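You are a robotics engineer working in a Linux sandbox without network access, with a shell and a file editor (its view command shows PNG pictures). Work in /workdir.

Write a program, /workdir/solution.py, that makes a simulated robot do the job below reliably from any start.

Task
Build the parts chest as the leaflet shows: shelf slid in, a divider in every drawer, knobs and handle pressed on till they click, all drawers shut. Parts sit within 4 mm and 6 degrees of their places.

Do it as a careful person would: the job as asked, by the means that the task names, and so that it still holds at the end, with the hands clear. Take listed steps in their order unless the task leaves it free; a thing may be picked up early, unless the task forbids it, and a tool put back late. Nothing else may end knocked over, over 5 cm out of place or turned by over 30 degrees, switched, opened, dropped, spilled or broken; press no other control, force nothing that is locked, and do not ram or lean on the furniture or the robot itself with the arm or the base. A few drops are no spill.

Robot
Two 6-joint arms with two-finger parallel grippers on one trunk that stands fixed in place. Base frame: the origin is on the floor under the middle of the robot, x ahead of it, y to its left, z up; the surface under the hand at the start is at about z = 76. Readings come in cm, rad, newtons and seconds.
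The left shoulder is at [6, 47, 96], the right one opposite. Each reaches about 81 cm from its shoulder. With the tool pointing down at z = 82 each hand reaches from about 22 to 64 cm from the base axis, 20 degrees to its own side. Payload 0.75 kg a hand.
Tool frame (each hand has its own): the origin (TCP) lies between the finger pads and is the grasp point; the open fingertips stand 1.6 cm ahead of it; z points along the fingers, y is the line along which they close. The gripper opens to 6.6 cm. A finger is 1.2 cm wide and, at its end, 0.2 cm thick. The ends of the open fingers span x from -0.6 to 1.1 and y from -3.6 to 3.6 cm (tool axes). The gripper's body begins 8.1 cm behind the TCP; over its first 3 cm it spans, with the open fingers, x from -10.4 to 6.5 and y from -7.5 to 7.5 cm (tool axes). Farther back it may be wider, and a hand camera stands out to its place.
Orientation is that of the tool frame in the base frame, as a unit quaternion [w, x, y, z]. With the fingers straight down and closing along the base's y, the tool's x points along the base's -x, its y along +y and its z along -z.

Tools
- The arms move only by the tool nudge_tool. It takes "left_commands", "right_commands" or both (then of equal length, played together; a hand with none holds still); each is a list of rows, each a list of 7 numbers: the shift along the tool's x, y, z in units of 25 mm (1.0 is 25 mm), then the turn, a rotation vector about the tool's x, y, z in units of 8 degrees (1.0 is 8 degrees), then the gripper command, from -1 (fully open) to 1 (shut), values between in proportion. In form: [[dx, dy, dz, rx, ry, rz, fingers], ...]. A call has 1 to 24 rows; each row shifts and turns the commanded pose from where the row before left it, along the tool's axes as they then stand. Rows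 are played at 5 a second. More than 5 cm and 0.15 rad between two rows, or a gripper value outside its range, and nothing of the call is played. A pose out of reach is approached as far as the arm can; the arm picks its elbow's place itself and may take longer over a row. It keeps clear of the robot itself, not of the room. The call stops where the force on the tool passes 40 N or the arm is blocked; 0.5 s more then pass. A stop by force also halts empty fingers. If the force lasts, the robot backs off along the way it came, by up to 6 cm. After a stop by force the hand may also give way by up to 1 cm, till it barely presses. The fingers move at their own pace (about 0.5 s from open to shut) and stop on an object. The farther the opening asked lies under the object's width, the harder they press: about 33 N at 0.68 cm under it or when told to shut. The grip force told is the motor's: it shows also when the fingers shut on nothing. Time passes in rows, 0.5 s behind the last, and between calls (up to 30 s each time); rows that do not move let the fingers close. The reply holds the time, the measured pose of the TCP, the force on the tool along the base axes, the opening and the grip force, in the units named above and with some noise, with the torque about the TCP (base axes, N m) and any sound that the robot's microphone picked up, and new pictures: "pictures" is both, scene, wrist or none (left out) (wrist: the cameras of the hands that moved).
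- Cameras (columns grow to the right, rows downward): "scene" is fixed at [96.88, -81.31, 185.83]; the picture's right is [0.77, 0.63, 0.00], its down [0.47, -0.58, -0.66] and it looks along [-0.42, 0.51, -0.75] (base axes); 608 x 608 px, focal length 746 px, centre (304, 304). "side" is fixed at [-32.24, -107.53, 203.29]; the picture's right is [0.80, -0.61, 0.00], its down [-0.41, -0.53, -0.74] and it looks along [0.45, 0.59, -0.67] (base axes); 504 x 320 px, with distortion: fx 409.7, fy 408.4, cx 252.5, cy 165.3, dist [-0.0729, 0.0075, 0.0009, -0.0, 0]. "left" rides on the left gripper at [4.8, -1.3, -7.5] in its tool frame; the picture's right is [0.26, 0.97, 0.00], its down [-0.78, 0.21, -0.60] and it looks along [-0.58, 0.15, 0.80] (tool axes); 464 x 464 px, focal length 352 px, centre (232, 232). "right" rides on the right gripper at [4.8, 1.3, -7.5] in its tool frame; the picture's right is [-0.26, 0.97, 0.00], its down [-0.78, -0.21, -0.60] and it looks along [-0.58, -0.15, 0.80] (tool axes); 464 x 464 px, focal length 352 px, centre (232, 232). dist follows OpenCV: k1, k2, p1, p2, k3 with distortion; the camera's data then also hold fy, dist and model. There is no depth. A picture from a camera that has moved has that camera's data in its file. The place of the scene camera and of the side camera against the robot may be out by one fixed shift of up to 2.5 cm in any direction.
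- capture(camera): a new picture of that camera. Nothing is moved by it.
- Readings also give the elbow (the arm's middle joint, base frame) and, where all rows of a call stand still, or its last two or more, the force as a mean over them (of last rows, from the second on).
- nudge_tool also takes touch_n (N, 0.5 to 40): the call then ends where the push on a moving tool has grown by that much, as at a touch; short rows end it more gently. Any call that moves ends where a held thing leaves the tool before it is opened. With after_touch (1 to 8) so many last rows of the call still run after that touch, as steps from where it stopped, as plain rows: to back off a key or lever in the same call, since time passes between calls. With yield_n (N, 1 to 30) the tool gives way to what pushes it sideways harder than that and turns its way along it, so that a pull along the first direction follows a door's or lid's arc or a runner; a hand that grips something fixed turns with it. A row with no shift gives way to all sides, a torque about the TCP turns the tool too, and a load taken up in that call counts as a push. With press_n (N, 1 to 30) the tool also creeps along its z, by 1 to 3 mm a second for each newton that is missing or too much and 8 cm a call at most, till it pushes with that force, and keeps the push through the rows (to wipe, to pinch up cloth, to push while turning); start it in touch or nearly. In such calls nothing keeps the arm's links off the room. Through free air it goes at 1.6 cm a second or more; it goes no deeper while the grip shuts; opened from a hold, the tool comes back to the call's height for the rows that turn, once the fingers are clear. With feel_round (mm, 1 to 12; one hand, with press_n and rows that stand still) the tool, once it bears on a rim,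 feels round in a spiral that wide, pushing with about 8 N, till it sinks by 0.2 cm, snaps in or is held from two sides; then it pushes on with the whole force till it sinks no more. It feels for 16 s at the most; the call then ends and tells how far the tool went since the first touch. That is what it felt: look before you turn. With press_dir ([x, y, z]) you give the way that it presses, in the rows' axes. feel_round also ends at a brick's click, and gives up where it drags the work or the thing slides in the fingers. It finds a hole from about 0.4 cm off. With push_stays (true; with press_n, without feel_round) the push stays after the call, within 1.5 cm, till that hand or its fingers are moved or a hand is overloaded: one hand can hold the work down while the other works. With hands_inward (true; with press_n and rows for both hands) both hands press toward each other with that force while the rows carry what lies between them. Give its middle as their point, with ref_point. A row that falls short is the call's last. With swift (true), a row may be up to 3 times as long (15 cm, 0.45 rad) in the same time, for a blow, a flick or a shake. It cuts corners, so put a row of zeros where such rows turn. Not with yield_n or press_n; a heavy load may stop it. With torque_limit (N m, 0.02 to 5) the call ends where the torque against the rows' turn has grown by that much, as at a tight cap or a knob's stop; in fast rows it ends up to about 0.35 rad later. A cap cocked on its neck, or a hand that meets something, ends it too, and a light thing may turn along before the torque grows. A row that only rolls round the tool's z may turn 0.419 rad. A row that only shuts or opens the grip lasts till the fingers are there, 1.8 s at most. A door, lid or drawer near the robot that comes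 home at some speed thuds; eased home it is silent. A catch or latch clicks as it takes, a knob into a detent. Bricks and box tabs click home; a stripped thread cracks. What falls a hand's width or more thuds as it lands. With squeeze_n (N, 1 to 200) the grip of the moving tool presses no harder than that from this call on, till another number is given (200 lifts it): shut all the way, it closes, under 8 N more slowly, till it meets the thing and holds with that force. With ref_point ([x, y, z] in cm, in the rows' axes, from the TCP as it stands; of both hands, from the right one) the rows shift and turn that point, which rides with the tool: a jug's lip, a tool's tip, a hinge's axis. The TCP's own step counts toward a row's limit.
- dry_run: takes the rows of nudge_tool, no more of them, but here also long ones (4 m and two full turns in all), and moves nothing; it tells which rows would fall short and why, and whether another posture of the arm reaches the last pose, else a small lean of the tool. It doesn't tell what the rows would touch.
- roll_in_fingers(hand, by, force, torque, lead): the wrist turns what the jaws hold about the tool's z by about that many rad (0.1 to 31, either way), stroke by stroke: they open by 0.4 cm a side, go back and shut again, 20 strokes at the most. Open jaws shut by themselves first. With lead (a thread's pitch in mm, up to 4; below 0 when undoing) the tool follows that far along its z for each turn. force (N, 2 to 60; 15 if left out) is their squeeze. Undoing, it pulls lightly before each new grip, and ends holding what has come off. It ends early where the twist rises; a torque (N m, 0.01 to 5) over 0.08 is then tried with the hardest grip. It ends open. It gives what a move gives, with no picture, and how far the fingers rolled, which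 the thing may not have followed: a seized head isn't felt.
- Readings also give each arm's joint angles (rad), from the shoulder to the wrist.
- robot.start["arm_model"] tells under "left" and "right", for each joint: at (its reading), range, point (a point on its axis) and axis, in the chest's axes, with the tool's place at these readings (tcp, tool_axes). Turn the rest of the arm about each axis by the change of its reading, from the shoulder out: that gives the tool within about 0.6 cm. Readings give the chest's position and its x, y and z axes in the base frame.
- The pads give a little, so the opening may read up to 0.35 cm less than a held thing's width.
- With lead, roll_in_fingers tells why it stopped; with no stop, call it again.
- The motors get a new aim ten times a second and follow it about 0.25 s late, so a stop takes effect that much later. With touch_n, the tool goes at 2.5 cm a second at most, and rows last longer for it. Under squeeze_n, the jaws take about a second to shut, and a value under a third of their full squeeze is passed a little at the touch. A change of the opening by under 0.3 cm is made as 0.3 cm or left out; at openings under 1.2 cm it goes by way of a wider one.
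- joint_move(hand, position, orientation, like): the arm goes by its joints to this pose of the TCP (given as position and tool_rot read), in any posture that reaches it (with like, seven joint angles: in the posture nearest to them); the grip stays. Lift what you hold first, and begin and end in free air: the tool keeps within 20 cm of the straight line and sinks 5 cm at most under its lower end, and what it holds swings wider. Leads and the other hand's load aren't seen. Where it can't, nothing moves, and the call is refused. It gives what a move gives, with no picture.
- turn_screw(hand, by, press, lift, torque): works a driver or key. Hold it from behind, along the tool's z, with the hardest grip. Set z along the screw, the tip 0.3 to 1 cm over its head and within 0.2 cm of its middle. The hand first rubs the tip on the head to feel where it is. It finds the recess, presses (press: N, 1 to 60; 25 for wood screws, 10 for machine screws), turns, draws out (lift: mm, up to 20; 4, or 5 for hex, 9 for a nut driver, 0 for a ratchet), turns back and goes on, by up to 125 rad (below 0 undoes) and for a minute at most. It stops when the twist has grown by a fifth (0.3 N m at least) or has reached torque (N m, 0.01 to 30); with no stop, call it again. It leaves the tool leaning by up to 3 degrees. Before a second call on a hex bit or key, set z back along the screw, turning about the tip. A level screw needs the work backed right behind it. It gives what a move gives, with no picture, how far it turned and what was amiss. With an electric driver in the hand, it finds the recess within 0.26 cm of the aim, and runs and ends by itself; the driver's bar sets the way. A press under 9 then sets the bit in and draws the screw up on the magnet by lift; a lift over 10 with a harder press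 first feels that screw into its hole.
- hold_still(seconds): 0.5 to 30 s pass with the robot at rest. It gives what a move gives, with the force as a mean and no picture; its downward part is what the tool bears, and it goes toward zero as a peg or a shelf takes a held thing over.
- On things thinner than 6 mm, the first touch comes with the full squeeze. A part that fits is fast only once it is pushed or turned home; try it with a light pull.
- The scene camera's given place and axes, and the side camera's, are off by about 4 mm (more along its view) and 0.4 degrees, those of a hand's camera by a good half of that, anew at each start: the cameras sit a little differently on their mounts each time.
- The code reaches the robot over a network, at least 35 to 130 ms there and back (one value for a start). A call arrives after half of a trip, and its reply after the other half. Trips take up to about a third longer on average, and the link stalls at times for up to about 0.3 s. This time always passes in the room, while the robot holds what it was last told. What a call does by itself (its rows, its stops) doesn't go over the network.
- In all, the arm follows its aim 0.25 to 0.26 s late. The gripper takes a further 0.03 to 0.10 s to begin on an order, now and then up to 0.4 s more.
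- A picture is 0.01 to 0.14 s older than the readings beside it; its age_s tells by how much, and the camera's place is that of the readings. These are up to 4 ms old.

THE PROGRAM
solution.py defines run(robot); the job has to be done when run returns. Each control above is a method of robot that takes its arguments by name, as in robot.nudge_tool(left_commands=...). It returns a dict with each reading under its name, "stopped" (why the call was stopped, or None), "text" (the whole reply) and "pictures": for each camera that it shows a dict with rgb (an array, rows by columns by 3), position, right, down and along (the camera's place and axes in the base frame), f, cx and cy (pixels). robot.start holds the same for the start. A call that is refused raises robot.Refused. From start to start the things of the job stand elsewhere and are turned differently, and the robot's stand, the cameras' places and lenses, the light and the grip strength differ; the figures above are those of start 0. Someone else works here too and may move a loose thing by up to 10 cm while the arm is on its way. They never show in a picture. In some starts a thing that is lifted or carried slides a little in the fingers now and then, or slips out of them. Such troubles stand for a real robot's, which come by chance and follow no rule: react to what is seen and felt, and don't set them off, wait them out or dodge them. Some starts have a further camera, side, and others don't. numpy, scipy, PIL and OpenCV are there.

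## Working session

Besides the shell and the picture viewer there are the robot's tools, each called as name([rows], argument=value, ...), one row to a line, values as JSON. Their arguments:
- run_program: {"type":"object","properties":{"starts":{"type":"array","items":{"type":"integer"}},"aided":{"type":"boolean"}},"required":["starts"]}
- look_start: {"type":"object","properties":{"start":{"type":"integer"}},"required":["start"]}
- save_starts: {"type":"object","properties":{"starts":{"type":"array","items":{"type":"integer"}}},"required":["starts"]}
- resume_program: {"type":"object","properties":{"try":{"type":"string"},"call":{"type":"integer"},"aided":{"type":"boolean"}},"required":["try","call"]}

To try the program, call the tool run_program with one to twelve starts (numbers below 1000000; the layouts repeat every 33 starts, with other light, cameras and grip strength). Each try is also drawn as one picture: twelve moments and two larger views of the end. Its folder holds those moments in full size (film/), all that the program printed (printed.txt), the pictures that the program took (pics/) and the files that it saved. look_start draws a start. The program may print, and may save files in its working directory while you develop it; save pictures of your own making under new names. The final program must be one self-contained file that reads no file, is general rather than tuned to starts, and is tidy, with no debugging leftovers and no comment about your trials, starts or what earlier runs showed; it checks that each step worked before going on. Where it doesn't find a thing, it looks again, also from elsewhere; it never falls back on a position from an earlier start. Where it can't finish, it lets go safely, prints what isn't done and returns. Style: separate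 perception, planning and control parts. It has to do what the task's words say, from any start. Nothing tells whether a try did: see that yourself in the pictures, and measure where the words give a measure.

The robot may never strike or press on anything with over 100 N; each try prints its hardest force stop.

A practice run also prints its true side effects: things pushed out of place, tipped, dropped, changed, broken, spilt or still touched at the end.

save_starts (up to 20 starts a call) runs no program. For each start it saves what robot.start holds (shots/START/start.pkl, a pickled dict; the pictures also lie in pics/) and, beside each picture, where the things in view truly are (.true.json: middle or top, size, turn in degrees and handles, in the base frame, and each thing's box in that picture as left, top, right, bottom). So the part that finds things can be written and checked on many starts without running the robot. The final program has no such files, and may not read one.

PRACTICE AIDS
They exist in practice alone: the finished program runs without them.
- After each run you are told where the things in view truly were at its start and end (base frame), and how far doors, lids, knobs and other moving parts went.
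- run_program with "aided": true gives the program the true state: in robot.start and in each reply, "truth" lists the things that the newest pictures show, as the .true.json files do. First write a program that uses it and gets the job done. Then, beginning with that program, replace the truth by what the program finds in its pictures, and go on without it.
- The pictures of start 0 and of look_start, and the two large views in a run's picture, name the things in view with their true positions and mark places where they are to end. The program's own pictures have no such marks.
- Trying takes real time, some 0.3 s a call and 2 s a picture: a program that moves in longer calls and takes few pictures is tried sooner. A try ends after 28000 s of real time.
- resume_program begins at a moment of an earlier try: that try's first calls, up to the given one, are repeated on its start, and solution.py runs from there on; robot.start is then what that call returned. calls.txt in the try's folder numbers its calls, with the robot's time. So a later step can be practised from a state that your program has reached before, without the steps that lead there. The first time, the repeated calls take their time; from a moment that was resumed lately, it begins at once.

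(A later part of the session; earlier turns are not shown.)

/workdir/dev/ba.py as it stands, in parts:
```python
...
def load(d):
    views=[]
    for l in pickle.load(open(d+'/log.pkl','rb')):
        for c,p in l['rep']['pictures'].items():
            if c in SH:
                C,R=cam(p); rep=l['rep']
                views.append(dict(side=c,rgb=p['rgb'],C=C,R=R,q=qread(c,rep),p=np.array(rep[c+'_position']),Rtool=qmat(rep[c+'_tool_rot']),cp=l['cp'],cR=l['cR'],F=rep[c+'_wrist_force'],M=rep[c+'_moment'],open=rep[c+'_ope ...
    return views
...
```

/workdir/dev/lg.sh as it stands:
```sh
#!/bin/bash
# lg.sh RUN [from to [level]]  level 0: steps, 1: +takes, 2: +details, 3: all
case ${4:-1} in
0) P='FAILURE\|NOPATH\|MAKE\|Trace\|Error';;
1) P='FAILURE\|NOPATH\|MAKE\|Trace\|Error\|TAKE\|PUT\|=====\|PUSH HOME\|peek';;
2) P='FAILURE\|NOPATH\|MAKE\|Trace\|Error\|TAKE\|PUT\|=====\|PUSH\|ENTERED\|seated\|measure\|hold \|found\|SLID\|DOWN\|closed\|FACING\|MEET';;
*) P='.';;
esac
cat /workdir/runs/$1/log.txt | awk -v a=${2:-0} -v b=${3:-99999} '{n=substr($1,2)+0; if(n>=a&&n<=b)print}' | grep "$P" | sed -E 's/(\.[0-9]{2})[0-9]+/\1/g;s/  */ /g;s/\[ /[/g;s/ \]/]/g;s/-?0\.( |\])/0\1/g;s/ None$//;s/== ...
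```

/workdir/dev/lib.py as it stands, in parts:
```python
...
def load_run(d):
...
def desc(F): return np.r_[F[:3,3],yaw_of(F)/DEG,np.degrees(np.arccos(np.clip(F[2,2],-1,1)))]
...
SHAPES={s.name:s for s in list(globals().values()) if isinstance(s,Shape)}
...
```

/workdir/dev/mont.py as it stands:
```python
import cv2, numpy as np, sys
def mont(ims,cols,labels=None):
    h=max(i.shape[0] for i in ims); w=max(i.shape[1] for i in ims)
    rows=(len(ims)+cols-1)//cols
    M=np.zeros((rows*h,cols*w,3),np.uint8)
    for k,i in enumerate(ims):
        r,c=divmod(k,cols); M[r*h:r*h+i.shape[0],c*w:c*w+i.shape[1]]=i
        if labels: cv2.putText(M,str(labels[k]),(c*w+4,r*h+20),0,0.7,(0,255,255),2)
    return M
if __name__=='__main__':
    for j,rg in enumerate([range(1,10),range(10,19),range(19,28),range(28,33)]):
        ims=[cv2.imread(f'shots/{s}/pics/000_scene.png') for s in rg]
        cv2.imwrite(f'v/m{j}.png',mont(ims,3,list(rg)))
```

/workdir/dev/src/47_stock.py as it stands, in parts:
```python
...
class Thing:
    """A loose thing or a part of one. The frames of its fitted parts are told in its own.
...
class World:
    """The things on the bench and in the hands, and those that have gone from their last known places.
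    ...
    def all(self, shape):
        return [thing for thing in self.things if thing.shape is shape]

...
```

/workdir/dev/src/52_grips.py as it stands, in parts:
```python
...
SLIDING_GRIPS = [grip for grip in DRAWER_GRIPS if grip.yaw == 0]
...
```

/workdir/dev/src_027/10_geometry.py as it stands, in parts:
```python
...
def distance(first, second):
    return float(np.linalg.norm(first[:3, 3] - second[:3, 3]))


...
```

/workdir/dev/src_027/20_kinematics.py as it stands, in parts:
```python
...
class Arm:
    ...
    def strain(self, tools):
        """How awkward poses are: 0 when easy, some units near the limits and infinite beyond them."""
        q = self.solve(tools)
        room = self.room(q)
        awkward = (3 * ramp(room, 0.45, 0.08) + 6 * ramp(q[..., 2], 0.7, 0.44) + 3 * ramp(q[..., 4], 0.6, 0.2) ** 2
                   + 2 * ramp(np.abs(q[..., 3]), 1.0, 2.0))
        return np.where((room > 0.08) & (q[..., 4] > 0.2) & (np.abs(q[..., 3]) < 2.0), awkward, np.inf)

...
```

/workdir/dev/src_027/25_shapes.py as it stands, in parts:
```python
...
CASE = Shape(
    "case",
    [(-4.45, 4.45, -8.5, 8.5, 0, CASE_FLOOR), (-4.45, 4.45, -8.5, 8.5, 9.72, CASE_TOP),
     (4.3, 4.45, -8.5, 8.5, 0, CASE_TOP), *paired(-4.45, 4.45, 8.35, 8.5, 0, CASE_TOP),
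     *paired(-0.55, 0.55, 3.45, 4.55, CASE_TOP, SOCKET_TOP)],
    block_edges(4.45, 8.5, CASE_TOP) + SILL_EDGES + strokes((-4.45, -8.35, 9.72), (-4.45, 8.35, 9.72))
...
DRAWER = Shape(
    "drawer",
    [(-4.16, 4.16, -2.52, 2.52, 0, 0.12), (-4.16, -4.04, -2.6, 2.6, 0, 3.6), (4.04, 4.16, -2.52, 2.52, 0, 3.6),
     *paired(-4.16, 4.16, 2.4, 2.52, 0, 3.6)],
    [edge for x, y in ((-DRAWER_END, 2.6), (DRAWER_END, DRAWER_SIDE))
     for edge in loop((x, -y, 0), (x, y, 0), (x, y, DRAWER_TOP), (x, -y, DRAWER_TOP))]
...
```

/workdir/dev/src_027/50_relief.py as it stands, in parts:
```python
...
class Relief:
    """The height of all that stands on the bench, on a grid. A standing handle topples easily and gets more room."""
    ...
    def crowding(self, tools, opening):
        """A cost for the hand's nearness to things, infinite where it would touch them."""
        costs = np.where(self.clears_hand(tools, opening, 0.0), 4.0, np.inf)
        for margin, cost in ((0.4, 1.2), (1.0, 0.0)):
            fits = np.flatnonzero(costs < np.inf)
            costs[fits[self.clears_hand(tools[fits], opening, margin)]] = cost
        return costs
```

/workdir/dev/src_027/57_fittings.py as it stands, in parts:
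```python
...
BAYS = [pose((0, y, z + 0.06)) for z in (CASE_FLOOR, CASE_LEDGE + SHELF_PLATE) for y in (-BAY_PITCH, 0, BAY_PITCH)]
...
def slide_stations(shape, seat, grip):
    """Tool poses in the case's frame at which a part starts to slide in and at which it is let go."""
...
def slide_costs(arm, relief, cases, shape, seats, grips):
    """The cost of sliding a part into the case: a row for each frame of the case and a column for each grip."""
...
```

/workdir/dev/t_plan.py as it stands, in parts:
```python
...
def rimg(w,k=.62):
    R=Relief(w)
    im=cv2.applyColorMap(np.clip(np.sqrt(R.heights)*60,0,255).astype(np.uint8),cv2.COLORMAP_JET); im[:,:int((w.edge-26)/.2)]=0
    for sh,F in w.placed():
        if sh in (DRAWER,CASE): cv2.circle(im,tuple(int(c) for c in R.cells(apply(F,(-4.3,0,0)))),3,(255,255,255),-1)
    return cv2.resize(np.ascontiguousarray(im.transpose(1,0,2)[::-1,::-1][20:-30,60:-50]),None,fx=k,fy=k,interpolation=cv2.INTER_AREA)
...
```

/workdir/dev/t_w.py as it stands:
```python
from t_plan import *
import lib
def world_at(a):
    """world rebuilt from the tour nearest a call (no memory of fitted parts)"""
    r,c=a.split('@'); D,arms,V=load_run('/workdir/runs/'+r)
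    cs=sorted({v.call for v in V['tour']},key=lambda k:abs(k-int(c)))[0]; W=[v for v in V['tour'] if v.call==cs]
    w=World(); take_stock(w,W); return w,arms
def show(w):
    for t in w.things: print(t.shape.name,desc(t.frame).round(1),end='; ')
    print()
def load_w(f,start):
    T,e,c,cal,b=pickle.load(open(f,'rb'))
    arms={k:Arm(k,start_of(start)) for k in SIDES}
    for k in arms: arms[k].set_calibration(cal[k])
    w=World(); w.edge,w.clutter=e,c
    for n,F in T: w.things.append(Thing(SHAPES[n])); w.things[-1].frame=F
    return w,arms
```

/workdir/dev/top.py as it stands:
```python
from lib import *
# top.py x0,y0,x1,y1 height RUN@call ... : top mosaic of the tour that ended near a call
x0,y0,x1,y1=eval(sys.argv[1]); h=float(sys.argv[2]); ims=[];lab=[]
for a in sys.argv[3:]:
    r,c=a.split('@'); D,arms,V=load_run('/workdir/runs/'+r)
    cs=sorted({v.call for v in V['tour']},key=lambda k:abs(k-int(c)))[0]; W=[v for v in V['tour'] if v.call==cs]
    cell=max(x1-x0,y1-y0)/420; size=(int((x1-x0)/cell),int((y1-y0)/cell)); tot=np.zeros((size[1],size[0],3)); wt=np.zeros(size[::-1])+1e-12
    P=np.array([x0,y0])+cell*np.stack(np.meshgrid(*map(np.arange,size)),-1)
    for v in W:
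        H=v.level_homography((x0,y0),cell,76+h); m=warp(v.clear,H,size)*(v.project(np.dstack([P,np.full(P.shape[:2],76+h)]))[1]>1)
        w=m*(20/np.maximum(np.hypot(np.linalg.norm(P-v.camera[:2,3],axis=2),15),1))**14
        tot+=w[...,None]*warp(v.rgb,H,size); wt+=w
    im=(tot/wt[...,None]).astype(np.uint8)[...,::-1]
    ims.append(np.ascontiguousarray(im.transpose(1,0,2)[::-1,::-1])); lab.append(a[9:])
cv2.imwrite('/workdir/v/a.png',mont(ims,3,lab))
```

```bash
cd /workdir/dev; W=200 ./lg.sh 027_start148 1317 1432 2 | grep -v "ENTERED" | head -50; python3 - <<'E'
from t_w import *
import lib
lib.log=lambda *a:None
D,arms,V=load_run('/workdir/runs/027_start148')
w0,arms=world_at('027_start148@1431')
E_=pickle.load(open('/workdir/runs/027_start148/end.pkl','rb'))
for n,F in E_: print(n,desc(F).round(1),end='; ')
print()
w=World(); w.edge,w.clutter=w0.edge,w0.clutter
for n,F in E_:
    if n in('divider',): continue
    w.things.append(Thing(SHAPES[n])); w.things[-1].frame=F
case=w.all(CASE)[0]; 
w.things=[t for t in w.things if t is case or distance(t.frame,case.frame)>9.5]
R=Relief(w,case); a=arms['left']
for b in BAYS:
    print(b[:3,3])
    for g in SLIDING_GRIPS:
        st=slide_stations(DRAWER,b,g)
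        if st: print('  ',g.tips,g.pitch,[(a.strain((case.frame@s)[None])[0].round(1),R.crowding((case.frame@s)[None],g.opening)[0]) for s in st],slide_costs(a,R,case.frame[None],DRAWER,[b],[g]))
cv2.imwrite('../v/a.png',rimg(w,1))
E
```

```text
1317 measure drawer [39.93 56.02 75.99 89.83 0.32] [0.11 0.03 -0.01 0.12 -0.29 -0.07] 0.91 107
1317 = fitting a drawer cpu138 w1531
1317 TAKE case right [0 -4. 10.19] 45.0 35 0.0 [55.68 -0.24 75.92 8.11 0.15]
1319 measure case [55.7 -0.1 75.92 8.18 0.1] [0.04 0.14 0 0.23 0.08 0.08] 0.87 66
1321 measure case [55.72 -0.1 75.91 8.13 0.1] [0.02 -0.01 -0.01 0.16 -0.02 -0.06] 0.8 53
1326 closed 1.37
1331 PUT case [55.9 -2. 76. -30 0]
1340 measure case [55.24 -1.51 75.94 -16.01 0.24] [-1.05 -0.18 -0.06 0.24 0.04 14.04] 0.95 44
1340 TAKE case right [0 -4. 10.19] 90.0 35 0.0 [55.24 -1.51 76. -16.01 0]
1341 measure case [55.09 -1.56 75.98 -16.41 0.16] [-0.13 -0.09 -0.02 -0.08 0.14 -0.4] 0.95 56
1344 measure case [55.06 -1.56 75.96 -16.16 0.22] [-0.03 -0.01 -0.04 -0.13 0.17 0.25] 0.92 54
1349 closed 1.37
1354 PUT case [55.9 -2. 76. -30 0]
1362 measure case [55.94 -1.93 75.98 -30.06 0.16] [0 -0.07 -0.02 -0.06 0.15 0.01] 0.94 57
1362 PUSH HOME shelf left 0 36 0.0 0.77
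1364 measure case [56.05 -2.02 75.98 -30.13 0.24] [0.14 -0.01 -0.02 -0.06 -0.24 -0.06] 0.97 71
1364 seated shelf [-0.04 0.12 0.08 0 0 -0.09] 0.93 56 [0.04 0.05 0.02]
1364 = fitting a drawer cpu145 w1587
1364 TAKE drawer left [-2.6 0 1.4] 0 25 0.0 [42.24 44.12 76. 90.13 0]
1365 measure drawer [42.33 44.05 76.1 90.1 0.28] [-0.07 -0.09 0.1 -0.09 -0.26 -0.03] 0.89 141
1368 measure drawer [42.31 44.07 76.09 89.99 0.33] [0.02 0.02 0.09 -0.19 -0.28 -0.11] 0.89 139
1372 closed 5.09
1374 hold drawer [0.03 -0.02 -0.04 0.16 0.13 -0.36] 0.81 128 1
1394 SLID [-2.77 -0.33 0.26] -2.88
1397 = pushing a drawer home cpu149 w1626
1397 PUSH HOME drawer left 0 36 0.0 1.57
1398 measure case [56.28 -2.04 75.98 -28.81 0.53] [0.03 0.13 -0.02 -0.11 0.17 -0.01] 0.93 146
1398 seated drawer [-2.89 -0.02 0.1 0.01 -0.01 1.11] 0.91 98 [-2.59 0.01 0.04]
1405 PUSH HOME drawer left 0 36 0.0 1.56
1406 measure case [56.43 -2.15 75.99 -27.98 0.72] [0.18 -0.03 -0.02 0.08 -0.09 0.84] 0.94 150
1406 seated drawer [-0.02 -0.01 0.04 0.01 0 0.49] 0.85 70 [0.04 -0.01 0.04]
1406 = fitting a drawer cpu149 w1633
1406 FAILURE no way to bring the case where it is needed fit_drawer>make_room_at>make_room>plan_room cpu150 w1634
1431 = fitting a drawer cpu152 w1677
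1431 FAILURE no way to bring the case where it is needed fit_drawer>make_room_at>make_room>plan_room cpu152 w1678
leaflet [ 69.9  14.6  76.  -13.3  22. ]; case [ 56.4  -2.2  76.  -28.    0.6]; shelf [ 56.3  -2.1  81.5 -28.    0.6]; drawer [ 53.7  -7.1  77.4 -28.    0.6]; divider [ 54.   -7.2  77.6 -28.    0.6]; knob [ 50.   -5.1  79.2 -28.    0.6]; long strip [ 43.3 -24.   76.   -0.8   0. ]; rack [ 54.1 -23.   76.   -7.6   0. ]; short strip [40.3  3.2 76.   4.8  0. ]; drawer [55.8 36.1 76.  90.5  0. ]; divider [ 55.8  36.4  76.2 -89.5   0. ]; knob [55.8 31.9 77.8 90.5  0. ]; drawer [39.9 56.  76.  90.2  0. ]; divider [39.9 56.3 76.1 90.2  0. ]; knob [39.9 51.8 77.8 90.2  0. ]; drawer [  43.9   31.9   76.  -150.1    0. ]; divider [  43.6   31.7   76.2 -150.1    0. ]; knob [  47.5   33.9   77.8 -150.1    0. ]; drawer [  43.9   22.    76.  -149.2    0. ]; divider [  43.7   21.8   76.2 -149.2    0. ]; knob [  47.5   24.1   77.8 -149.2    0. ]; drawer [ 47.9  54.1  76.  119.9   0. ]; divider [ 47.8  54.3  76.1 119.9   0. ]; knob [ 50.   50.4  77.8 119.9   0. ]; rest [ 65.  -26.5  76.   -2.4   0. ]; handle [  44.2   10.8   76.6 -158.3   93.5]; 
[ 0.   -5.58  1.41]
   [-2.6  0.   1.4] 25 [(np.float64(0.7), np.float64(0.0)), (np.float64(4.0), np.float64(0.0))] [[inf]]
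   [-2.6  0.   1.4] 42 [(np.float64(0.8), np.float64(0.0)), (np.float64(1.8), np.float64(0.0))] [[inf]]
   [-2.6  0.   2.4] 25 [(np.float64(0.5), np.float64(0.0)), (np.float64(4.0), np.float64(0.0))] [[inf]]
   [-2.6  0.   2.4] 42 [(np.float64(0.5), np.float64(0.0)), (np.float64(1.6), np.float64(0.0))] [[inf]]
[0.   0.   1.41]
   [-2.6  0.   1.4] 25 [(np.float64(0.0), np.float64(0.0)), (np.float64(1.9), np.float64(0.0))] [[inf]]
   [-2.6  0.   1.4] 42 [(np.float64(1.9), np.float64(0.0)), (np.float64(1.8), np.float64(0.0))] [[inf]]
   [-2.6  0.   2.4] 25 [(np.float64(0.0), np.float64(0.0)), (np.float64(1.8), np.float64(0.0))] [[inf]]
   [-2.6  0.   2.4] 42 [(np.float64(1.7), np.float64(0.0)), (np.float64(1.5), np.float64(0.0))] [[inf]]
[0.   5.58 1.41]
   [-2.6  0.   1.4] 25 [(np.float64(0.0), np.float64(0.0)), (np.float64(1.4), np.float64(0.0))] [[1.35]]
   [-2.6  0.   1.4] 42 [(np.float64(3.4), np.float64(0.0)), (np.float64(2.3), np.float64(0.0))] [[3.39]]
   [-2.6  0.   2.4] 25 [(np.float64(0.0), np.float64(0.0)), (np.float64(1.2), np.float64(0.0))] [[1.22]]
   [-2.6  0.   2.4] 42 [(np.float64(3.1), np.float64(0.0)), (np.float64(2.0), np.float64(0.0))] [[3.12]]
[ 0.   -5.58  5.66]
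   [-2.6  0.   1.4] 25 [(np.float64(0.1), np.float64(0.0)), (np.float64(4.6), np.float64(0.0))] [[4.58]]
   [-2.6  0.   1.4] 42 [(np.float64(0.3), np.float64(0.0)), (np.float64(1.0), np.float64(0.0))] [[0.98]]
   [-2.6  0.   2.4] 25 [(np.float64(0.0), np.float64(0.0)), (np.float64(4.9), np.float64(0.0))] [[4.93]]
   [-2.6  0.   2.4] 42 [(np.float64(0.2), np.float64(0.0)), (np.float64(0.8), np.float64(0.0))] [[0.84]]
[0.   0.   5.66]
   [-2.6  0.   1.4] 25 [(np.float64(0.0), np.float64(0.0)), (np.float64(1.5), np.float64(0.0))] [[1.46]]
   [-2.6  0.   1.4] 42 [(np.float64(1.0), np.float64(0.0)), (np.float64(0.7), np.float64(0.0))] [[1.04]]
   [-2.6  0.   2.4] 25 [(np.float64(0.0), np.float64(0.0)), (np.float64(1.4), np.float64(0.0))] [[1.36]]
   [-2.6  0.   2.4] 42 [(np.float64(0.9), np.float64(0.0)), (np.float64(0.5), np.float64(0.0))] [[0.92]]
[0.   5.58 5.66]
   [-2.6  0.   1.4] 25 [(np.float64(0.0), np.float64(0.0)), (np.float64(0.8), np.float64(0.0))] [[0.83]]
   [-2.6  0.   1.4] 42 [(np.float64(2.1), np.float64(0.0)), (np.float64(1.1), np.float64(0.0))] [[2.14]]
   [-2.6  0.   2.4] 25 [(np.float64(0.0), np.float64(0.0)), (np.float64(0.7), np.float64(0.0))] [[0.72]]
   [-2.6  0.   2.4] 42 [(np.float64(2.0), np.float64(0.0)), (np.float64(0.9), np.float64(0.0))] [[1.96]]
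```

View /workdir/v/a.png

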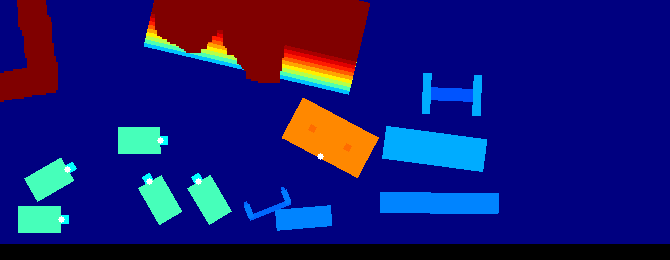

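```bash
cd /workdir/dev; cat src/75*; grep -n "def along_bench" -A8 src/*; grep -n "STRIP\b.*=\|^REST\|^RACK\|^KNOB_R\|^CASE_FLOOR" src/25*
```

```text
# ---------------------------------------------------------------------------
# Control: bringing a held part into its seat by sight
# ---------------------------------------------------------------------------

DITHER = [(0, 0), (0, 0), (0, 0), (1, 0), (-1, 0), (0, 1), (0, -1)]
RIM_DEPTH = 0.1


class Docking:
    """Steers the part in a hand to its seat on a target that stands on the bench or is in the other hand.

    way is the direction in which it goes in, and lead its foremost point. The two arms' ideas of
    the room differ a little: anchor is the target's frame as the part's own hand sees it.
    skew is how much farther along the camera's line of sight the part has been felt to be than it looks.
    """

    def __init__(self, worker, hand, target, seat, way, lead):
        self.worker, self.hand, self.part, self.target = worker, hand, hand.held, target
        self.seat, self.way, self.lead = seat, way, np.array(lead, float)
        self.anchor, self.doubt, self.skew = target.frame, 2.0, 0 * Z
        self.other = worker.other(hand)
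        self.watched = self.other.held is target

    def goal(self, offset):
        """The tool's pose with the part at an offset from its seat."""
        return self.anchor @ shifted(self.seat, offset - self.skew) @ inverse(self.hand.hold)

    def offset(self):
        """How far the leading point is from its seated place, along the target's axes."""
        self.follow_target()
        here = inverse(self.anchor) @ self.hand.tool @ self.hand.hold
        return apply(here, self.lead) - apply(self.seat, self.lead) + self.skew

    def follow_target(self):
        if self.other.held is self.target:
            frame = self.other.tool @ self.other.hold
            self.anchor, self.target.frame = frame @ inverse(self.target.frame) @ self.anchor, frame

    def post_watcher(self, offsets, sights, bearings):
        """Sends the free hand to look at some points of the target, best along one of the bearings."""
        hand, watcher, worker = self.hand, self.other, self.worker
        tools = [self.goal(offset) for offset in offsets]
        blockers = Solids(worker.world.placed(self.part) + self.part.placed(tools[0] @ hand.hold)
                          + [(hand_shape(round(hand.opening, 1)), tools[0])])
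        bodies = [body_balls(hand.arm, tool, hand.opening) for tool in [hand.tool] + tools]
        with contextlib.suppress(NoWay):
            goal = plan_watch(watcher.arm, worker.relief(), blockers, bodies, apply(self.anchor, sights),
                              [self.anchor[:3, :3] @ unit(bearing) for bearing in bearings])
            log("WATCH", dd(self.anchor, goal @ watcher.arm.mount)[:3])
            worker.go(watcher, goal, FULL_OPENING)
            self.watched = True

    def sight(self, spread):
        """Measures the part and the target in the pictures of both hands; returns the pictures."""
        hand, other, part, target = self.hand, self.other, self.part, self.target
        views = self.worker.rig.look(*[hand, other][:1 + self.watched])
        self.follow_target()
        part.frame = hand.tool @ hand.hold
        slides = held_ways(hand.tool, part.frame, 0.15, 2 * DEG)
        moves = (held_ways(other.tool, target.frame, 0.15, 2 * DEG) if other.held is target
                 else level_ways(spread, 8 * spread * DEG) + tilting_ways(0.06, 0.15 * DEG))
        apart, none = free_ways(0.15 * self.doubt, 0.35 * DEG * self.doubt), np.zeros((6, 6))
        part_ways, target_ways = np.vstack([slides, none, none]), np.vstack([none, moves, none])
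        anchor_ways = np.vstack([none, moves, ways_about(apart, part.frame, self.anchor)])
        sightings = []
        for view in views:
            if view.arm is hand.arm:
                pair = [(part.look, part.frame, part_ways), (target.look, self.anchor, anchor_ways)]
            else:
                pair = [(part.look, target.frame @ inverse(self.anchor) @ part.frame,
                         np.vstack([slides, none, -apart])), (target.look, target.frame, target_ways)]
            others = self.worker.blockers(view, part, target)
            sightings += [(shape, frame, view, others + [before[:2]], ways)
                          for (shape, frame, ways), before in zip(pair, pair[::-1])]
        mix, qualities = fit_together(sightings)
        for view, pair in zip(views, zip(qualities[::2], qualities[1::2])):
            holder = hand if view.arm is hand.arm else other
            support, count = pair[holder is other]
            if holder.held and support < 0.5 and count >= 12:
                self.worker.measure_hold(holder, view)
                raise Failure(f"the {holder.held.shape.name} has slid in the fingers")
        if not any(support > 0.55 and count >= 10 for support, count in qualities[1::2]):
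            raise Failure(f"the {target.shape.name} is not seen where it was")
        part.frame = nudged(part.frame, mix @ part_ways)
        target.frame, self.anchor = nudged(target.frame, mix @ target_ways), nudged(self.anchor, mix @ anchor_ways)
        if not self.watched:
            target.frame = self.anchor
        hand.hold = inverse(hand.tool) @ part.frame
        if other.held is target:
            other.hold = inverse(other.tool) @ target.frame
        self.doubt = max(0.5, self.doubt / 2)
        report(self, views)
        return views

    def move(self, *offsets, step=0.8):
        self.follow_target()
        self.hand.bear([self.goal(offset) for offset in offsets], step)

    def steer(self, offset):
        """Moves the part to an offset from its seat, with its leading point exactly on the line."""
        self.follow_target()
        self.hand.steer(self.goal(offset), 0.06, 6, 0.8, apply(self.hand.hold, self.lead),
                        self.anchor[:3, :3] @ self.way, 0.6 * DEG)
        log("steer", self.offset() - offset)

    def feel_depth(self, error):
        """Only one camera sees a knob, and judges its distance poorly: a pin that bears on the rim tells it better."""
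        eye = apply(inverse(self.anchor) @ self.hand.tool, self.hand.arm.mount[:3, 3])
        ray = apply(self.seat, self.lead) + self.offset() - eye
        self.skew = self.skew + ray * np.clip(error, -0.15, 0.4) / (ray @ self.way)
        log("skew", self.skew)

    def attempts(self, mouth, entry, play):
        """Takes the leading point into the mouth, which lies that far before the seat, time after time.

        entry lists the points of its way in, told from the mouth. Pauses whenever the leading point is seen
        well past the mouth and off its way by less than play.
        """
        sideways = np.array([axis for axis in np.eye(3) if axis @ self.way == 0])
        entry, door = np.array(entry, float), -mouth * self.way

        def entered():
            self.sight(0.25)
            depth, aside = (self.offset() - door) @ self.way, sideways @ (self.offset() - entry[-1])
            log("ENTERED", round(depth, 2), "of", entry[-1] @ self.way, aside)
            return depth > 0.5 * entry[-1] @ self.way and np.linalg.norm(aside) < play

        for dither in DITHER:
            line = door + 0.4 * play * (dither @ sideways)
            for gap, spread in ((0.8, 0.25), (0.35, 0.1)):
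                self.sight(spread)
                self.steer(line + sideways @ entry[0] @ sideways - gap * self.way)
            self.move(*line + entry, step=0.4)
            inside = entered()
            if not inside and self.part.shape is HANDLE:
                self.hand.feel_round(self.anchor[:3, :3] @ self.way)
                inside = entered()
            if inside:
                yield
            elif self.part.shape is KNOB:
                self.feel_depth(RIM_DEPTH - (self.offset() - door) @ self.way)
            self.hand.move(self.goal(self.offset() - self.way * ((self.offset() - door) @ self.way + 1.2)), 0.8)
        raise Failure(f"the {self.part.shape.name} does not go in")

    def enter(self, mouth, entry, play):
        next(self.attempts(mouth, entry, play))

    def press(self, forces, twist=0.0):
        hands = [self.hand] + [self.other] * (self.other.held is self.target)
        point = apply(self.hand.tool @ self.hand.hold, self.lead)
        return self.worker.press(hands, self.anchor[:3, :3] @ self.way, point, forces, twist)

    def leave(self, short, *retreat):
        """Lets go of the part, which is that much short of its seat, and draws the hand back by way of some offsets."""
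        hand = self.hand
        self.worker.world.fit(self.part, self.target, self.seat, -short * self.way)
        stops = [hand.arm.within_reach(shifted(hand.tool, offset)) for offset in retreat]
        hand.refuge = stops[-1]
        hand.release()
        for stop in stops:
            hand.move(stop)
src/10_geometry.py:108:def along_bench(start, end):
src/10_geometry.py-109-    """The start moved to the end as far as sliding and turning on a level does that."""
src/10_geometry.py-110-    return nudged(start, difference(start, end) * (1, 1, 0, 0, 0, 1))
src/10_geometry.py-111-
src/10_geometry.py-112-
src/10_geometry.py-113-def ramp(values, start, end):
src/10_geometry.py-114-    return np.clip((values - start) / (end - start), 0, 1)
src/10_geometry.py-115-
src/10_geometry.py-116-
148:KNOB_RADIUS, KNOB_LENGTH, PIN_LENGTH = 0.8, 1.6, 0.8
176:RACK = block("rack", 3.2, 10.1, 1.6)
178:LONG_STRIP = block("long strip", 2.0, 11.75, 1.2)
179:SHORT_STRIP = block("short strip", 2.0, 5.5, 1.2)
180:REST = Shape("rest", [*paired(-4.0, 4.0, 4.3, 5.8, 0, 1.6), (-1.2, 1.2, -4.3, 4.3, 0, 0.8)],
```

```bash
cd /workdir/dev; cat src/60*; cat src/48*
```

```text
# ---------------------------------------------------------------------------
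# Control: one hand, steered in its true pose against friction and sag
# ---------------------------------------------------------------------------

FRICTION_LAG = np.array([0.0045, 0.011, 0.0035, 0.004, 0.002, 0.004])
MOVE_COST = np.array([4.0, 10.0, 4.0, 4.0, 3.0, 2.0])
STIFFNESS = np.array([85.0, 180.0, 250.0, 45.0, 90.0, 20.0]) * 100
MAX_ROWS = 24


class Hand:
    """Keeps track of where a hand is and where its motors aim, and moves it.

    held is the thing in it, hold that thing's frame in the tool's and origin the pose at which it was lifted.
    refuge is a pose in free air to which the hand can go straight back.
    """

    def __init__(self, rig, side, start):
        self.rig, self.side = rig, side
        self.arm = Arm(side, start)
        self.read(start)
        self.aim = self.motors.copy()
        self.sag, self.push, self.lead = np.zeros((3, 6))
        self.set_opening(self.opening)
        self.held = self.hold = self.grip = self.origin = self.refuge = None

    def read(self, reply):
        self.motors = self.arm.motor_angles(reply)
        self.opening = reply[self.side + "_opening"]
        self.force = np.array(reply[self.side + "_wrist_force"], float)

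    @property
    def q(self):
        return self.motors + self.arm.offsets

    @property
    def tool(self):
        return self.arm.forward(self.q)

    @property
    def body(self):
        return body_balls(self.arm, self.tool, self.opening)

    def feels_thing(self):
        return max(0.03, self.grip.width - 0.45) < self.opening < self.grip.width + self.grip.slack + 0.25

    def joints_for(self, tools):
        q = self.arm.solve(np.array(tools))
        if np.any(self.arm.room(q) < -0.03):
            raise Failure(f"the {self.side} hand cannot reach {np.round(tools[-1][:3, 3], 1)}")
        return q

    def rows_through(self, aims):
        """Rows that take the motors' aim through these joint angles."""
        rows, last = [], self.arm.forward(self.aim)
        for aim in aims:
            goal = self.arm.forward(aim)
            whole = difference(last, goal)
            parts = int(max(np.linalg.norm(whole[:3]) / 4.9, np.linalg.norm(whole[3:]) / 0.147)) + 1
            for _ in range(parts):
                step = np.r_[last[:3, :3].T @ whole[:3] / 2.5, last[:3, :3].T @ whole[3:] / (8 * DEG)]
                rows.append([*map(float, step / parts), self.fingers])
                last = nudged(last, whole / parts)
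            self.aim = aim
        return rows

    def aims_along(self, path):
        """Motor aims for a path of true joint angles: each leads its joint by what friction holds back."""
        aims, last = [], self.q
        lead = np.clip(self.aim + self.sag - self.push - self.motors, -FRICTION_LAG, FRICTION_LAG)
        for q in path:
            moving = np.abs(q - last) > 0.0007
            lead = np.where(moving, FRICTION_LAG * np.sign(q - last), 0.6 * lead)
            aims.append(q - self.arm.offsets - self.sag + self.push + lead)
            last = np.where(moving, q, last)
        self.lead = lead
        return aims

    def learn_sag(self, share):
        """Joints that were led to their place show by their miss how far they hang."""
        led = np.abs(self.lead) >= FRICTION_LAG
        self.sag += np.where(led, share, 0.0) * (self.motors - self.aim + self.lead - self.sag)

    def rows_along(self, legs):
        """Rows along legs of true tool poses, with a pause after each."""
        aims = iter(self.aims_along(self.joints_for(np.vstack(legs))))
        return [row for leg in legs for row in self.rows_through([next(aims) for _ in leg]) + self.still(1)]

    def follow(self, legs, **options):
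        return self.rig.follow({self: legs}, **options)

    def move(self, goal, step=2.0, **options):
        return self.follow([straight(self.tool, goal, step)], **options)

    def bear(self, goals, step):
        """Moves through poses at which the hand may be held up, so that its misses tell nothing of its sag."""
        legs = [straight(start, end, step) for start, end in zip([self.tool, *goals], goals)]
        self.rig.run({self: self.rows_along(legs)})

    def still(self, count):
        return [[0.0] * 6 + [self.fingers]] * count

    def correction(self, goal, within, point, loose, turn):
        """The cheapest change of the joints that takes a point of the tool to its place; None if it is there.

        Along the direction loose the point may be farther off.
        """
        scale = np.diag([0, 0, 0, 1 / turn, 1 / turn, 1 / turn])
        scale[:3, :3] = (np.eye(3) - 0.7 * np.outer(loose, loose)) / within
        here = self.tool @ pose(point)
        miss = scale @ difference(here, goal @ pose(point))
        if np.linalg.norm(miss[:3]) < 1 and np.linalg.norm(miss[3:]) < 1:
            return None
        slopes = scale @ self.arm.jacobian(self.q, here[:3, 3])
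        return np.linalg.solve(slopes.T @ slopes + np.diag((6 * MOVE_COST) ** 2), slopes.T @ miss)

    def steer(self, goal, within, tries, step=2.0, point=FINGERTIP, loose=0 * Z, turn=1.0 * DEG):
        """Moves to a pose and corrects until a point of the tool is that near its place."""
        if distance(self.tool, goal) > 0.5:
            self.move(goal, step)
        for _ in range(tries):
            change = self.correction(goal, within, point, loose, turn)
            if change is None:
                return
            self.rig.run({self: self.rows_through(self.aims_along([self.q + change]))})
            self.learn_sag(0.5)

    def rows_to_push(self, force, point):
        """Rows that offset the motors' aim so that the tool exerts a force at a point."""
        push = self.arm.jacobian(self.q, point)[:3].T @ force / STIFFNESS
        aims = [self.aim + (push - self.push) * share for share in (1 / 3, 2 / 3, 1)]
        self.push = push
        return self.rows_through(aims)

    def rows_to_twist(self, turn, point):
        """Rows that turn the tool to and fro about a point."""
        change = np.linalg.solve(self.arm.jacobian(self.q, point), np.r_[0, 0, 0, turn])
        return self.rows_through([self.aim + change * share for share in (0.5, 1, 0, -1, 0, 1, 0, -1, -0.5, 0)])

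    def feel_round(self, way):
        """Presses lightly one way and circles until what the hand holds sinks in."""
        reply = self.rig.play({self: self.still(2)}, press_n=9, feel_round=4, press_dir=[*map(float, way @ self.tool[:3, :3])])
        log("FEEL", extras(reply))
        self.aim = self.motors.copy()

    def set_opening(self, width):
        self.fingers = float(np.clip(1 - 2 * width / FULL_OPENING, -1, 1))

    def open_to(self, width, **options):
        self.set_opening(width)
        return self.rig.play({self: self.still(1)}, **options)

    def release(self):
        opening = max(self.grip.opening, self.opening + 0.7)
        self.held = self.hold = self.grip = None
        self.open_to(opening)

    def look(self):
        return self.rig.look(self)[0]

    def move_and_look(self, goal, step=2.0):
        return self.rig.views(self.move(goal, step, rest=1, pictures="wrist"))[0]


class Rig:
    """The robot with both its hands, and the count of the clicks that it has heard."""

    def __init__(self, robot):
        self.robot, self.clicks = robot, 0
        self.hands = {side: Hand(self, side, robot.start) for side in SIDES}

    def play(self, rows, pictures="none", **options):
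        """Plays rows of one or both hands, in as many calls as that takes, until one is stopped."""
        count = max(map(len, rows.values()))
        rows = {hand: own + hand.still(count - len(own)) for hand, own in rows.items()}
        for first in range(0, count, MAX_ROWS):
            commands = {hand.side + "_commands": own[first:first + MAX_ROWS] for hand, own in rows.items()}
            last = first + MAX_ROWS >= count
            try:
                reply = self.robot.nudge_tool(**commands, pictures=pictures if last else "none", **options)
            except self.robot.Refused as refusal:
                reply = dict(self.robot.hold_still(seconds=0.5), stopped=f"refused: {refusal}")
            self.clicks += "snap" in reply["text"]
            for hand in self.hands.values():
                hand.read(reply)
            if reply["stopped"] or "out of reach" in reply["text"]:
                for hand in rows:
                    hand.aim, hand.push = hand.motors.copy(), np.zeros(6)
                reply["stopped"] = reply["stopped"] or "out of reach"
                break
        return reply

    def run(self, rows, **options):
        """Plays rows that nothing should stop."""
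        reply = self.play(rows, **options)
        if reply["stopped"]:
            raise Failure(reply["stopped"])
        return reply

    def follow(self, paths, rest=0, **options):
        """Moves one or both hands along legs of tool poses."""
        reply = self.run({hand: hand.rows_along(legs) + hand.still(rest) for hand, legs in paths.items()}, **options)
        for hand in paths:
            hand.learn_sag(0.7)
        return reply

    def views(self, reply):
        return [View(reply["pictures"][side], hand.arm, hand.motors, hand.opening)
                for side, hand in self.hands.items() if side in reply["pictures"]]

    def look(self, *hands):
        return self.views(self.run({hand: hand.still(1) for hand in hands}, pictures="wrist"))
# ---------------------------------------------------------------------------
# Perception: measuring one thing in a picture from close by
# ---------------------------------------------------------------------------


def fit_standing(thing, view, others):
    """The frame of a thing that stands on the bench, or None if it is not near its known place."""
    tilts = tilting_ways(0.15, 1.5 * DEG) if thing.askew or thing.shape in (SHELF, HANDLE) else tilting_ways(0.08, 0.2 * DEG)
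    ways = level_ways(0.3, (6 if thing.shape is KNOB else 3) * DEG) + tilts
    frame, support, count = fit_widely(thing.look, thing.frame, [view], ways, others)
    if thing.shape is KNOB and support < 0.9:
        frame, support, count = refit_knob((frame, support, count), thing.frame, [view], ways, others)
    log("measure", thing.shape.name, desc(frame), dd(thing.frame, frame), round(support, 2), count)
    shot("m", view, thing.placed(frame))
    return frame if support > (0.45 if distance(frame, thing.frame) < 0.4 else 0.62) else None


def slid_frames(thing, frame, tool):
    """Where a thing may be that has slid far between the pads, or has also swivelled under its weight."""
    axis, pads = tool[:3, 1], apply(tool, Z * 0.8)
    down = unit(axis[2] * axis - Z)
    aside = [shifted(frame, side * 0.8 * cross(down, axis) + drop * down) for side in (-1, 1) for drop in (0, 0.9)]
    lower = [shifted(frame, drop * down) for drop in (0.7, 1.3, 1.9, 2.5)]
    droop = np.sign(cross(apply(frame, thing.shape.middle) - pads, -Z) @ axis) * 16 * DEG
    return aside + lower + [pose(pads, rotation(droop * axis)) @ shifted(low, -pads) for low in lower]


def stray_edges(shape, frame, view):
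    """The share of a plain box's outline in a picture that is taken up by edges which are not its own."""
    corners = view.project(apply(frame, list(itertools.product(*zip(shape.low, shape.high)))))[0]
    inside = cv2.fillConvexPoly(np.zeros_like(view.clear), cv2.convexHull(np.clip(corners, -9000, 9000).astype(np.int32)), 1)
    points, spans = seen_pieces(shape, frame, view, Solids([(shape, frame)]))
    pieces = view.project(np.stack([points - spans / 2, points + spans / 2], 1))[0]
    cv2.polylines(inside, pieces.astype(np.int32), False, 0, 9)
    contrast = np.hypot(*np.gradient(view.tones[..., 0]))[inside & view.clear > 0]
    return float(ramp(contrast, 0.02, 0.05).sum() / (len(contrast) + 1))


def fit_held(thing, frame, view, others):
    """The frame of the thing between the fingers, which may have slid from a frame; None if it does not show."""
    ways = held_ways(view.tool, frame, 0.2, 3 * DEG)
    fits = [fit_widely(thing.look, frame, [view], ways, others)]
    if fits[0][1] < (0.88 if thing.shape is DRAWER else 0.68):
        far = [fit_edges(thing.look, start, [view], ways, others) for start in slid_frames(thing, frame, view.tool)]
        fits += [fit for fit in far if fit[1] > 0.68 and apply(fit[0], thing.underside)[:, 2].min() > TABLE_Z - 0.6]
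    if thing.shape is DRAWER:
        fits = [(fitted, support - max(0.0, stray_edges(thing.look, fitted, view) - 0.1), count) for fitted, support, count in fits]
    fitted, support, count = max(fits, key=lambda fit: fit[1] - 4 / (fit[2] + 1) + 0.05 * (fit is fits[0]))
    log("hold", thing.shape.name, dd(frame, fitted), round(support, 2), count, len(fits))
    shot("h", view, thing.placed(fitted))
    return fitted if support > 0.55 else None


def fit_seated(part, target, frame, way, view):
    """How far a part is short of its seat on a target at some frame, or None if it does not show there."""
    others = [(target.shape, frame)] + [entry for other in target.fitted if other is not part
                                        for entry in other.placed(frame @ other.frame) if entry[0].opaque]
    ways = [np.r_[frame[:3, :3] @ axis * (0.3 if axis @ way else 0.07), 0, 0, 0] for axis in np.eye(3)]
    ways.append(np.r_[0, 0, 0, Z * 0.7 * DEG])
    fitted, support, count = fit_widely(part.look, frame @ part.frame, [view], ways, others)
    log("seated", part.shape.name, dd(frame @ part.seat, fitted), round(support, 2), count, true_offset(None, part.shape, target, part.seat))
    shot("home", view, part.placed(fitted))
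    return float((part.seat - inverse(frame) @ fitted)[:3, 3] @ way) if support > 0.55 and count >= 8 else None
```

```bash
cd /workdir/dev; grep -n "def flat_state" -B12 -A12 src/10*; W=200 ./lg.sh 027_start133 1490 1800 3 | grep -v "confirm [^h]\|sag\|steer\|SIGHT" | head -70
```

```text
55-
56-
57-def flat_poses(states):
58-    """Frames on the bench for an array of (x, y, yaw)."""
59-    x, y, yaw = np.moveaxis(states, -1, 0)
60-    frames = np.tile(pose(Z * TABLE_Z), (*x.shape, 1, 1))
61-    frames[..., 0, 0] = frames[..., 1, 1] = np.cos(yaw)
62-    frames[..., 1, 0], frames[..., 0, 1] = np.sin(yaw), -np.sin(yaw)
63-    frames[..., 0, 3], frames[..., 1, 3] = x, y
64-    return frames
65-
66-
67:def flat_state(frame):
68-    return np.array([frame[0, 3], frame[1, 3], math.atan2(frame[1, 0] - frame[0, 1], frame[0, 0] + frame[1, 1])])
69-
70-
71-def inverse(frame):
72-    return pose(-frame[:3, :3].T @ frame[:3, 3], frame[:3, :3].T)
73-
74-
75-def apply(frame, points):
76-    return np.asarray(points, float) @ frame[:3, :3].T + frame[:3, 3]
77-
78-
79-def apply_each(frames, points):
1491 sighting drawer left [0 0.01 0 0.04 -0.04 0.05] 0.8 118
1491 sighting case left [0.03 0.04 0.01 0.02 -0.13 -0.42] 0.9 51
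1491 trust [1. 0.99] 0.1
1491 ENTERED 0.91 of 0.9 [0 0.05]
1493 sighting drawer left [0 -0.07 0 -0.42 0.01 -0.8] 0.81 83
1493 sighting case left [-0.06 -0.06 0.04 -0.17 0.05 -0.57] 0.86 66
1493 trust [0.99 0.98] 1.1
1493 SLID [-2.61 0.02 0.19] -2.80
1496 = pushing a drawer home cpu126 w1817
1496 PUSH HOME drawer left 0 36 0.0 0.65
1498 measure case [56.23 -5.23 75.78 -38.06 0.18] [0.11 0.05 -0.1 0 -0.04 0.26] 0.95 92
1498 seated drawer [-2.61 0 0.08 0 0 -0.09] 0.87 83 [-2.51 0.07 0.09]
1504 pushed [0.34 0.04 0.12 0.11 0.27 -0.17]
1505 PUSH HOME drawer left 0 36 0.0 0.67
1506 measure case [56.47 -5.35 75.78 -39.15 0.24] [0.27 0.06 -0.1 0.07 -0.04 -1.09] 0.97 104
1506 seated drawer [-0.09 0.07 0.17 0 0 -0.56] 0.91 67 [0.03 0.1 0.09]
1506 = fitting a handle cpu126 w1826
1506 FAILURE no handle is found fit_handle>loose cpu126 w1826
1529 handles [(array([39.08, -9.5 , 76.62, 68.71, 93.5]), 0.81, 201), (array([40.59, -11.83, 76.62, -3.56, 93.5]), 0.6, 229)]
1529 found handle [39.08 -9.5 76.62 68.71 93.5] [-0.16 0.14 -2.57 -2.09 0 0.13]
1531 = fitting a handle cpu128 w1873
1531 FAILURE no way to bring the handle where it is needed fit_handle>fetch>shift>make_room>plan_room cpu129 w1875
1553 confirm handle [0 -0.04 0 0.1 0 -0.01] 0.86 133
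1555 = fitting a handle cpu130 w1920
1555 FAILURE no way to bring the handle where it is needed fit_handle>fetch>shift>make_room>plan_room cpu131 w1921
1577 confirm handle [-0.01 0.06 -0.13 3.45 0 -0.21] 0.82 132
1579 = fitting a handle cpu133 w1968
1579 FAILURE no way to bring the handle where it is needed fit_handle>fetch>shift>make_room>plan_room cpu134 w1969
1601 confirm handle [0 0 0.01 -0.33 0 0.02] 0.84 134
1603 = fitting a handle cpu135 w2017
1603 FAILURE no way to bring the handle where it is needed fit_handle>fetch>shift>make_room>plan_room cpu136 w2018
1625 confirm handle [0 0.01 0.03 -1.42 0 0.09] 0.85 133
1627 = fitting a handle cpu138 w2059
1627 plan handle inf 19.6 19.6 True 150
1627 TAKE handle left [1.75 -4. 0.26] 180 -25.0 0.0 [39.07 -9.59 76.62 70.51 93.5]
1628 measure handle [38.96 -9.56 76.84 70.25 93.94] [0.22 -0.11 -0.02 -0.46 -0.44 0.02] 0.78 21
1633 measure handle [39.08 -9.56 76.59 72.41 93.44] [-0.03 0.12 0.04 -1.52 0.06 -0.14] 0.68 13
1637 at grip [0 0 -0.04 -0.05 -0.04 -0.16]
1638 closed 0.75
1641 hold handle [0.02 0.01 0.01 0.32 0.17 -0.04] 0.67 6 1
1641 PUT handle [43.9 19.45 76.62 90 93.5]
1645 hold handle [0.02 -0.01 -0.03 -0.18 -0.26 0] 0.53 6 1
1649 measure handle [43.63 19.43 77.14 141.57 93.39] [0.52 -0.38 0.06 3.44 0.23 -3.96] 0.82 21
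1649 TAKE handle left [1.75 4. 0.26] 180 -25.0 0.0 [43.63 19.43 76.62 93.82 93.5]
1650 measure handle [43.65 19.46 76.69 79.42 93.78] [0.07 0.02 0.02 -2.64 -0.26 0.95] 0.62 25
1652 measure handle [43.57 19.36 76.65 78.15 93.57] [0.02 -0.08 -0.1 -1.05 -0.06 0.82] 0.7 19
1654 at grip [0.05 -0.03 -0.08 0.34 0.2 0.22]
1655 closed 0.75
1657 hold handle [0.02 -0.01 0 -0.08 0 0.01] 0.0 0 1
1662 WATCH [11.93 -13.09 22.39]
1664 sighting handle left [0 0 0 -0.03 -0.02 0.01] 0.38 6
1664 sighting case left [0.1 -0.11 0.06 -0.1 0.13 0.1] 0.9 25
1664 sighting handle right [0.02 0.01 -0.01 0.22 -0.8 -0.54] 0.88 33
1664 sighting case right [-0.09 0 0.03 -0.14 0 0.1] 0.94 82
1664 trust [0.99 0.98 0.97] 1.4
1665 sighting handle left [0 0 -0.01 -0.04 -0.03 0] 0.36 6
1665 sighting case left [-0.02 -0.01 0.05 -0.02 0.05 -0.2] 0.9 25
1665 sighting handle right [-0.02 -0.04 -0.06 -0.01 0.5 -0.55] 0.88 33
1665 sighting case right [0 -0.01 0 -0.08 -0.01 0.03] 0.94 83
1665 trust [0.99 0.99 0.99] 0.5
1673 sighting handle left [0 0.01 0 0.1 -0.08 0.05] 0.5 6
1673 sighting case left [0.01 0 -0.03 -0.02 -0.04 0.23] 0.85 29
1673 sighting handle right [-0.04 0.03 0.02 0.28 1.52 0.07] 0.9 35
1673 sighting case right [0 -0.02 -0.01 -0.07 0.05 0.02] 0.94 79
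1673 trust [0.99 0.98 0.99] 0.4
1681 sighting handle left [0.01 0 0 0 -0.08 0.03] 0.5 6
1681 sighting case left [0.16 0.03 -0.06 0.01 -0.24 -0.22] 0.86 35
1681 sighting handle right [-0.06 0.03 0.06 0.29 -0.9 0.27] 0.87 36
1681 sighting case right [-0.04 0.02 0.04 -0.04 0 0.04] 0.96 63
1681 trust [0.9 0.99 0.97] 1.7
```

```bash
cd /workdir/dev; grep -n "handle" ../runs/027_start133/log.txt | head -30 | cut -c1-220; python3 top.py 30,-30,70,25 0.6 027_start133@0 027_start133@1529
```

```text
27:[20] handles [(array([39.86, -7.14, 76.62, 72.94, 93.5 ]), 0.81, 200)]
28:[20] found handle [39.86 -7.14 76.62 72.94 93.5 ] None
90:[81] confirm handle [ 0.01 -0.1   0.1  -2.13  0.    0.13] 0.81 148
643:[753] confirm handle [-0.05 -0.05 -0.88 -1.5   0.    0.09] 0.42 145
645:[753] handles []
662:[764] handles []
1327:[1506] ===== fitting a handle cpu126 w1826
1328:[1506] FAILURE no handle is found fit_handle>loose cpu126 w1826
1335:[1529] handles [(array([39.08, -9.5 , 76.62, 68.71, 93.5 ]), 0.81, 201), (array([ 40.59, -11.83,  76.62,  -3.56,  93.5 ]), 0.6, 229)]
1336:[1529] found handle [39.08 -9.5  76.62 68.71 93.5 ] [-0.16  0.14 -2.57 -2.09  0.    0.13]
1337:[1531] ===== fitting a handle cpu128 w1873
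1338:[1531] FAILURE no way to bring the handle where it is needed fit_handle>fetch>shift>make_room>plan_room cpu129 w1875
1345:[1553] confirm handle [ 0.   -0.04  0.    0.1   0.   -0.01] 0.86 133
1346:[1555] ===== fitting a handle cpu130 w1920
1347:[1555] FAILURE no way to bring the handle where it is needed fit_handle>fetch>shift>make_room>plan_room cpu131 w1921
1354:[1577] confirm handle [-0.01  0.06 -0.13  3.45  0.   -0.21] 0.82 132
1355:[1579] ===== fitting a handle cpu133 w1968
1356:[1579] FAILURE no way to bring the handle where it is needed fit_handle>fetch>shift>make_room>plan_room cpu134 w1969
1363:[1601] confirm handle [ 0.    0.    0.01 -0.33 -0.    0.02] 0.84 134
1364:[1603] ===== fitting a handle cpu135 w2017
1365:[1603] FAILURE no way to bring the handle where it is needed fit_handle>fetch>shift>make_room>plan_room cpu136 w2018
1372:[1625] confirm handle [ 0.    0.01  0.03 -1.42  0.    0.09] 0.85 133
1373:[1627] ===== fitting a handle cpu138 w2059
1374:[1627] plan handle inf 19.6 19.6 True 150
1376:[1627] TAKE handle left [ 1.75 -4.    0.26] 180 -25.0 0.0 [39.07 -9.59 76.62 70.51 93.5 ]
1377:[1628] measure handle [38.96 -9.56 76.84 70.25 93.94] [ 0.22 -0.11 -0.02 -0.46 -0.44  0.02] 0.78 21
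1378:[1633] measure handle [39.08 -9.56 76.59 72.41 93.44] [-0.03  0.12  0.04 -1.52  0.06 -0.14] 0.68 13
1381:[1641] hold handle [ 0.02  0.01  0.01  0.32  0.17 -0.04] 0.67 6 1
1382:[1641] PUT handle [43.9  19.45 76.62 90.   93.5 ]
1383:[1645] hold handle [ 0.02 -0.01 -0.03 -0.18 -0.26 -0.  ] 0.53 6 1
```

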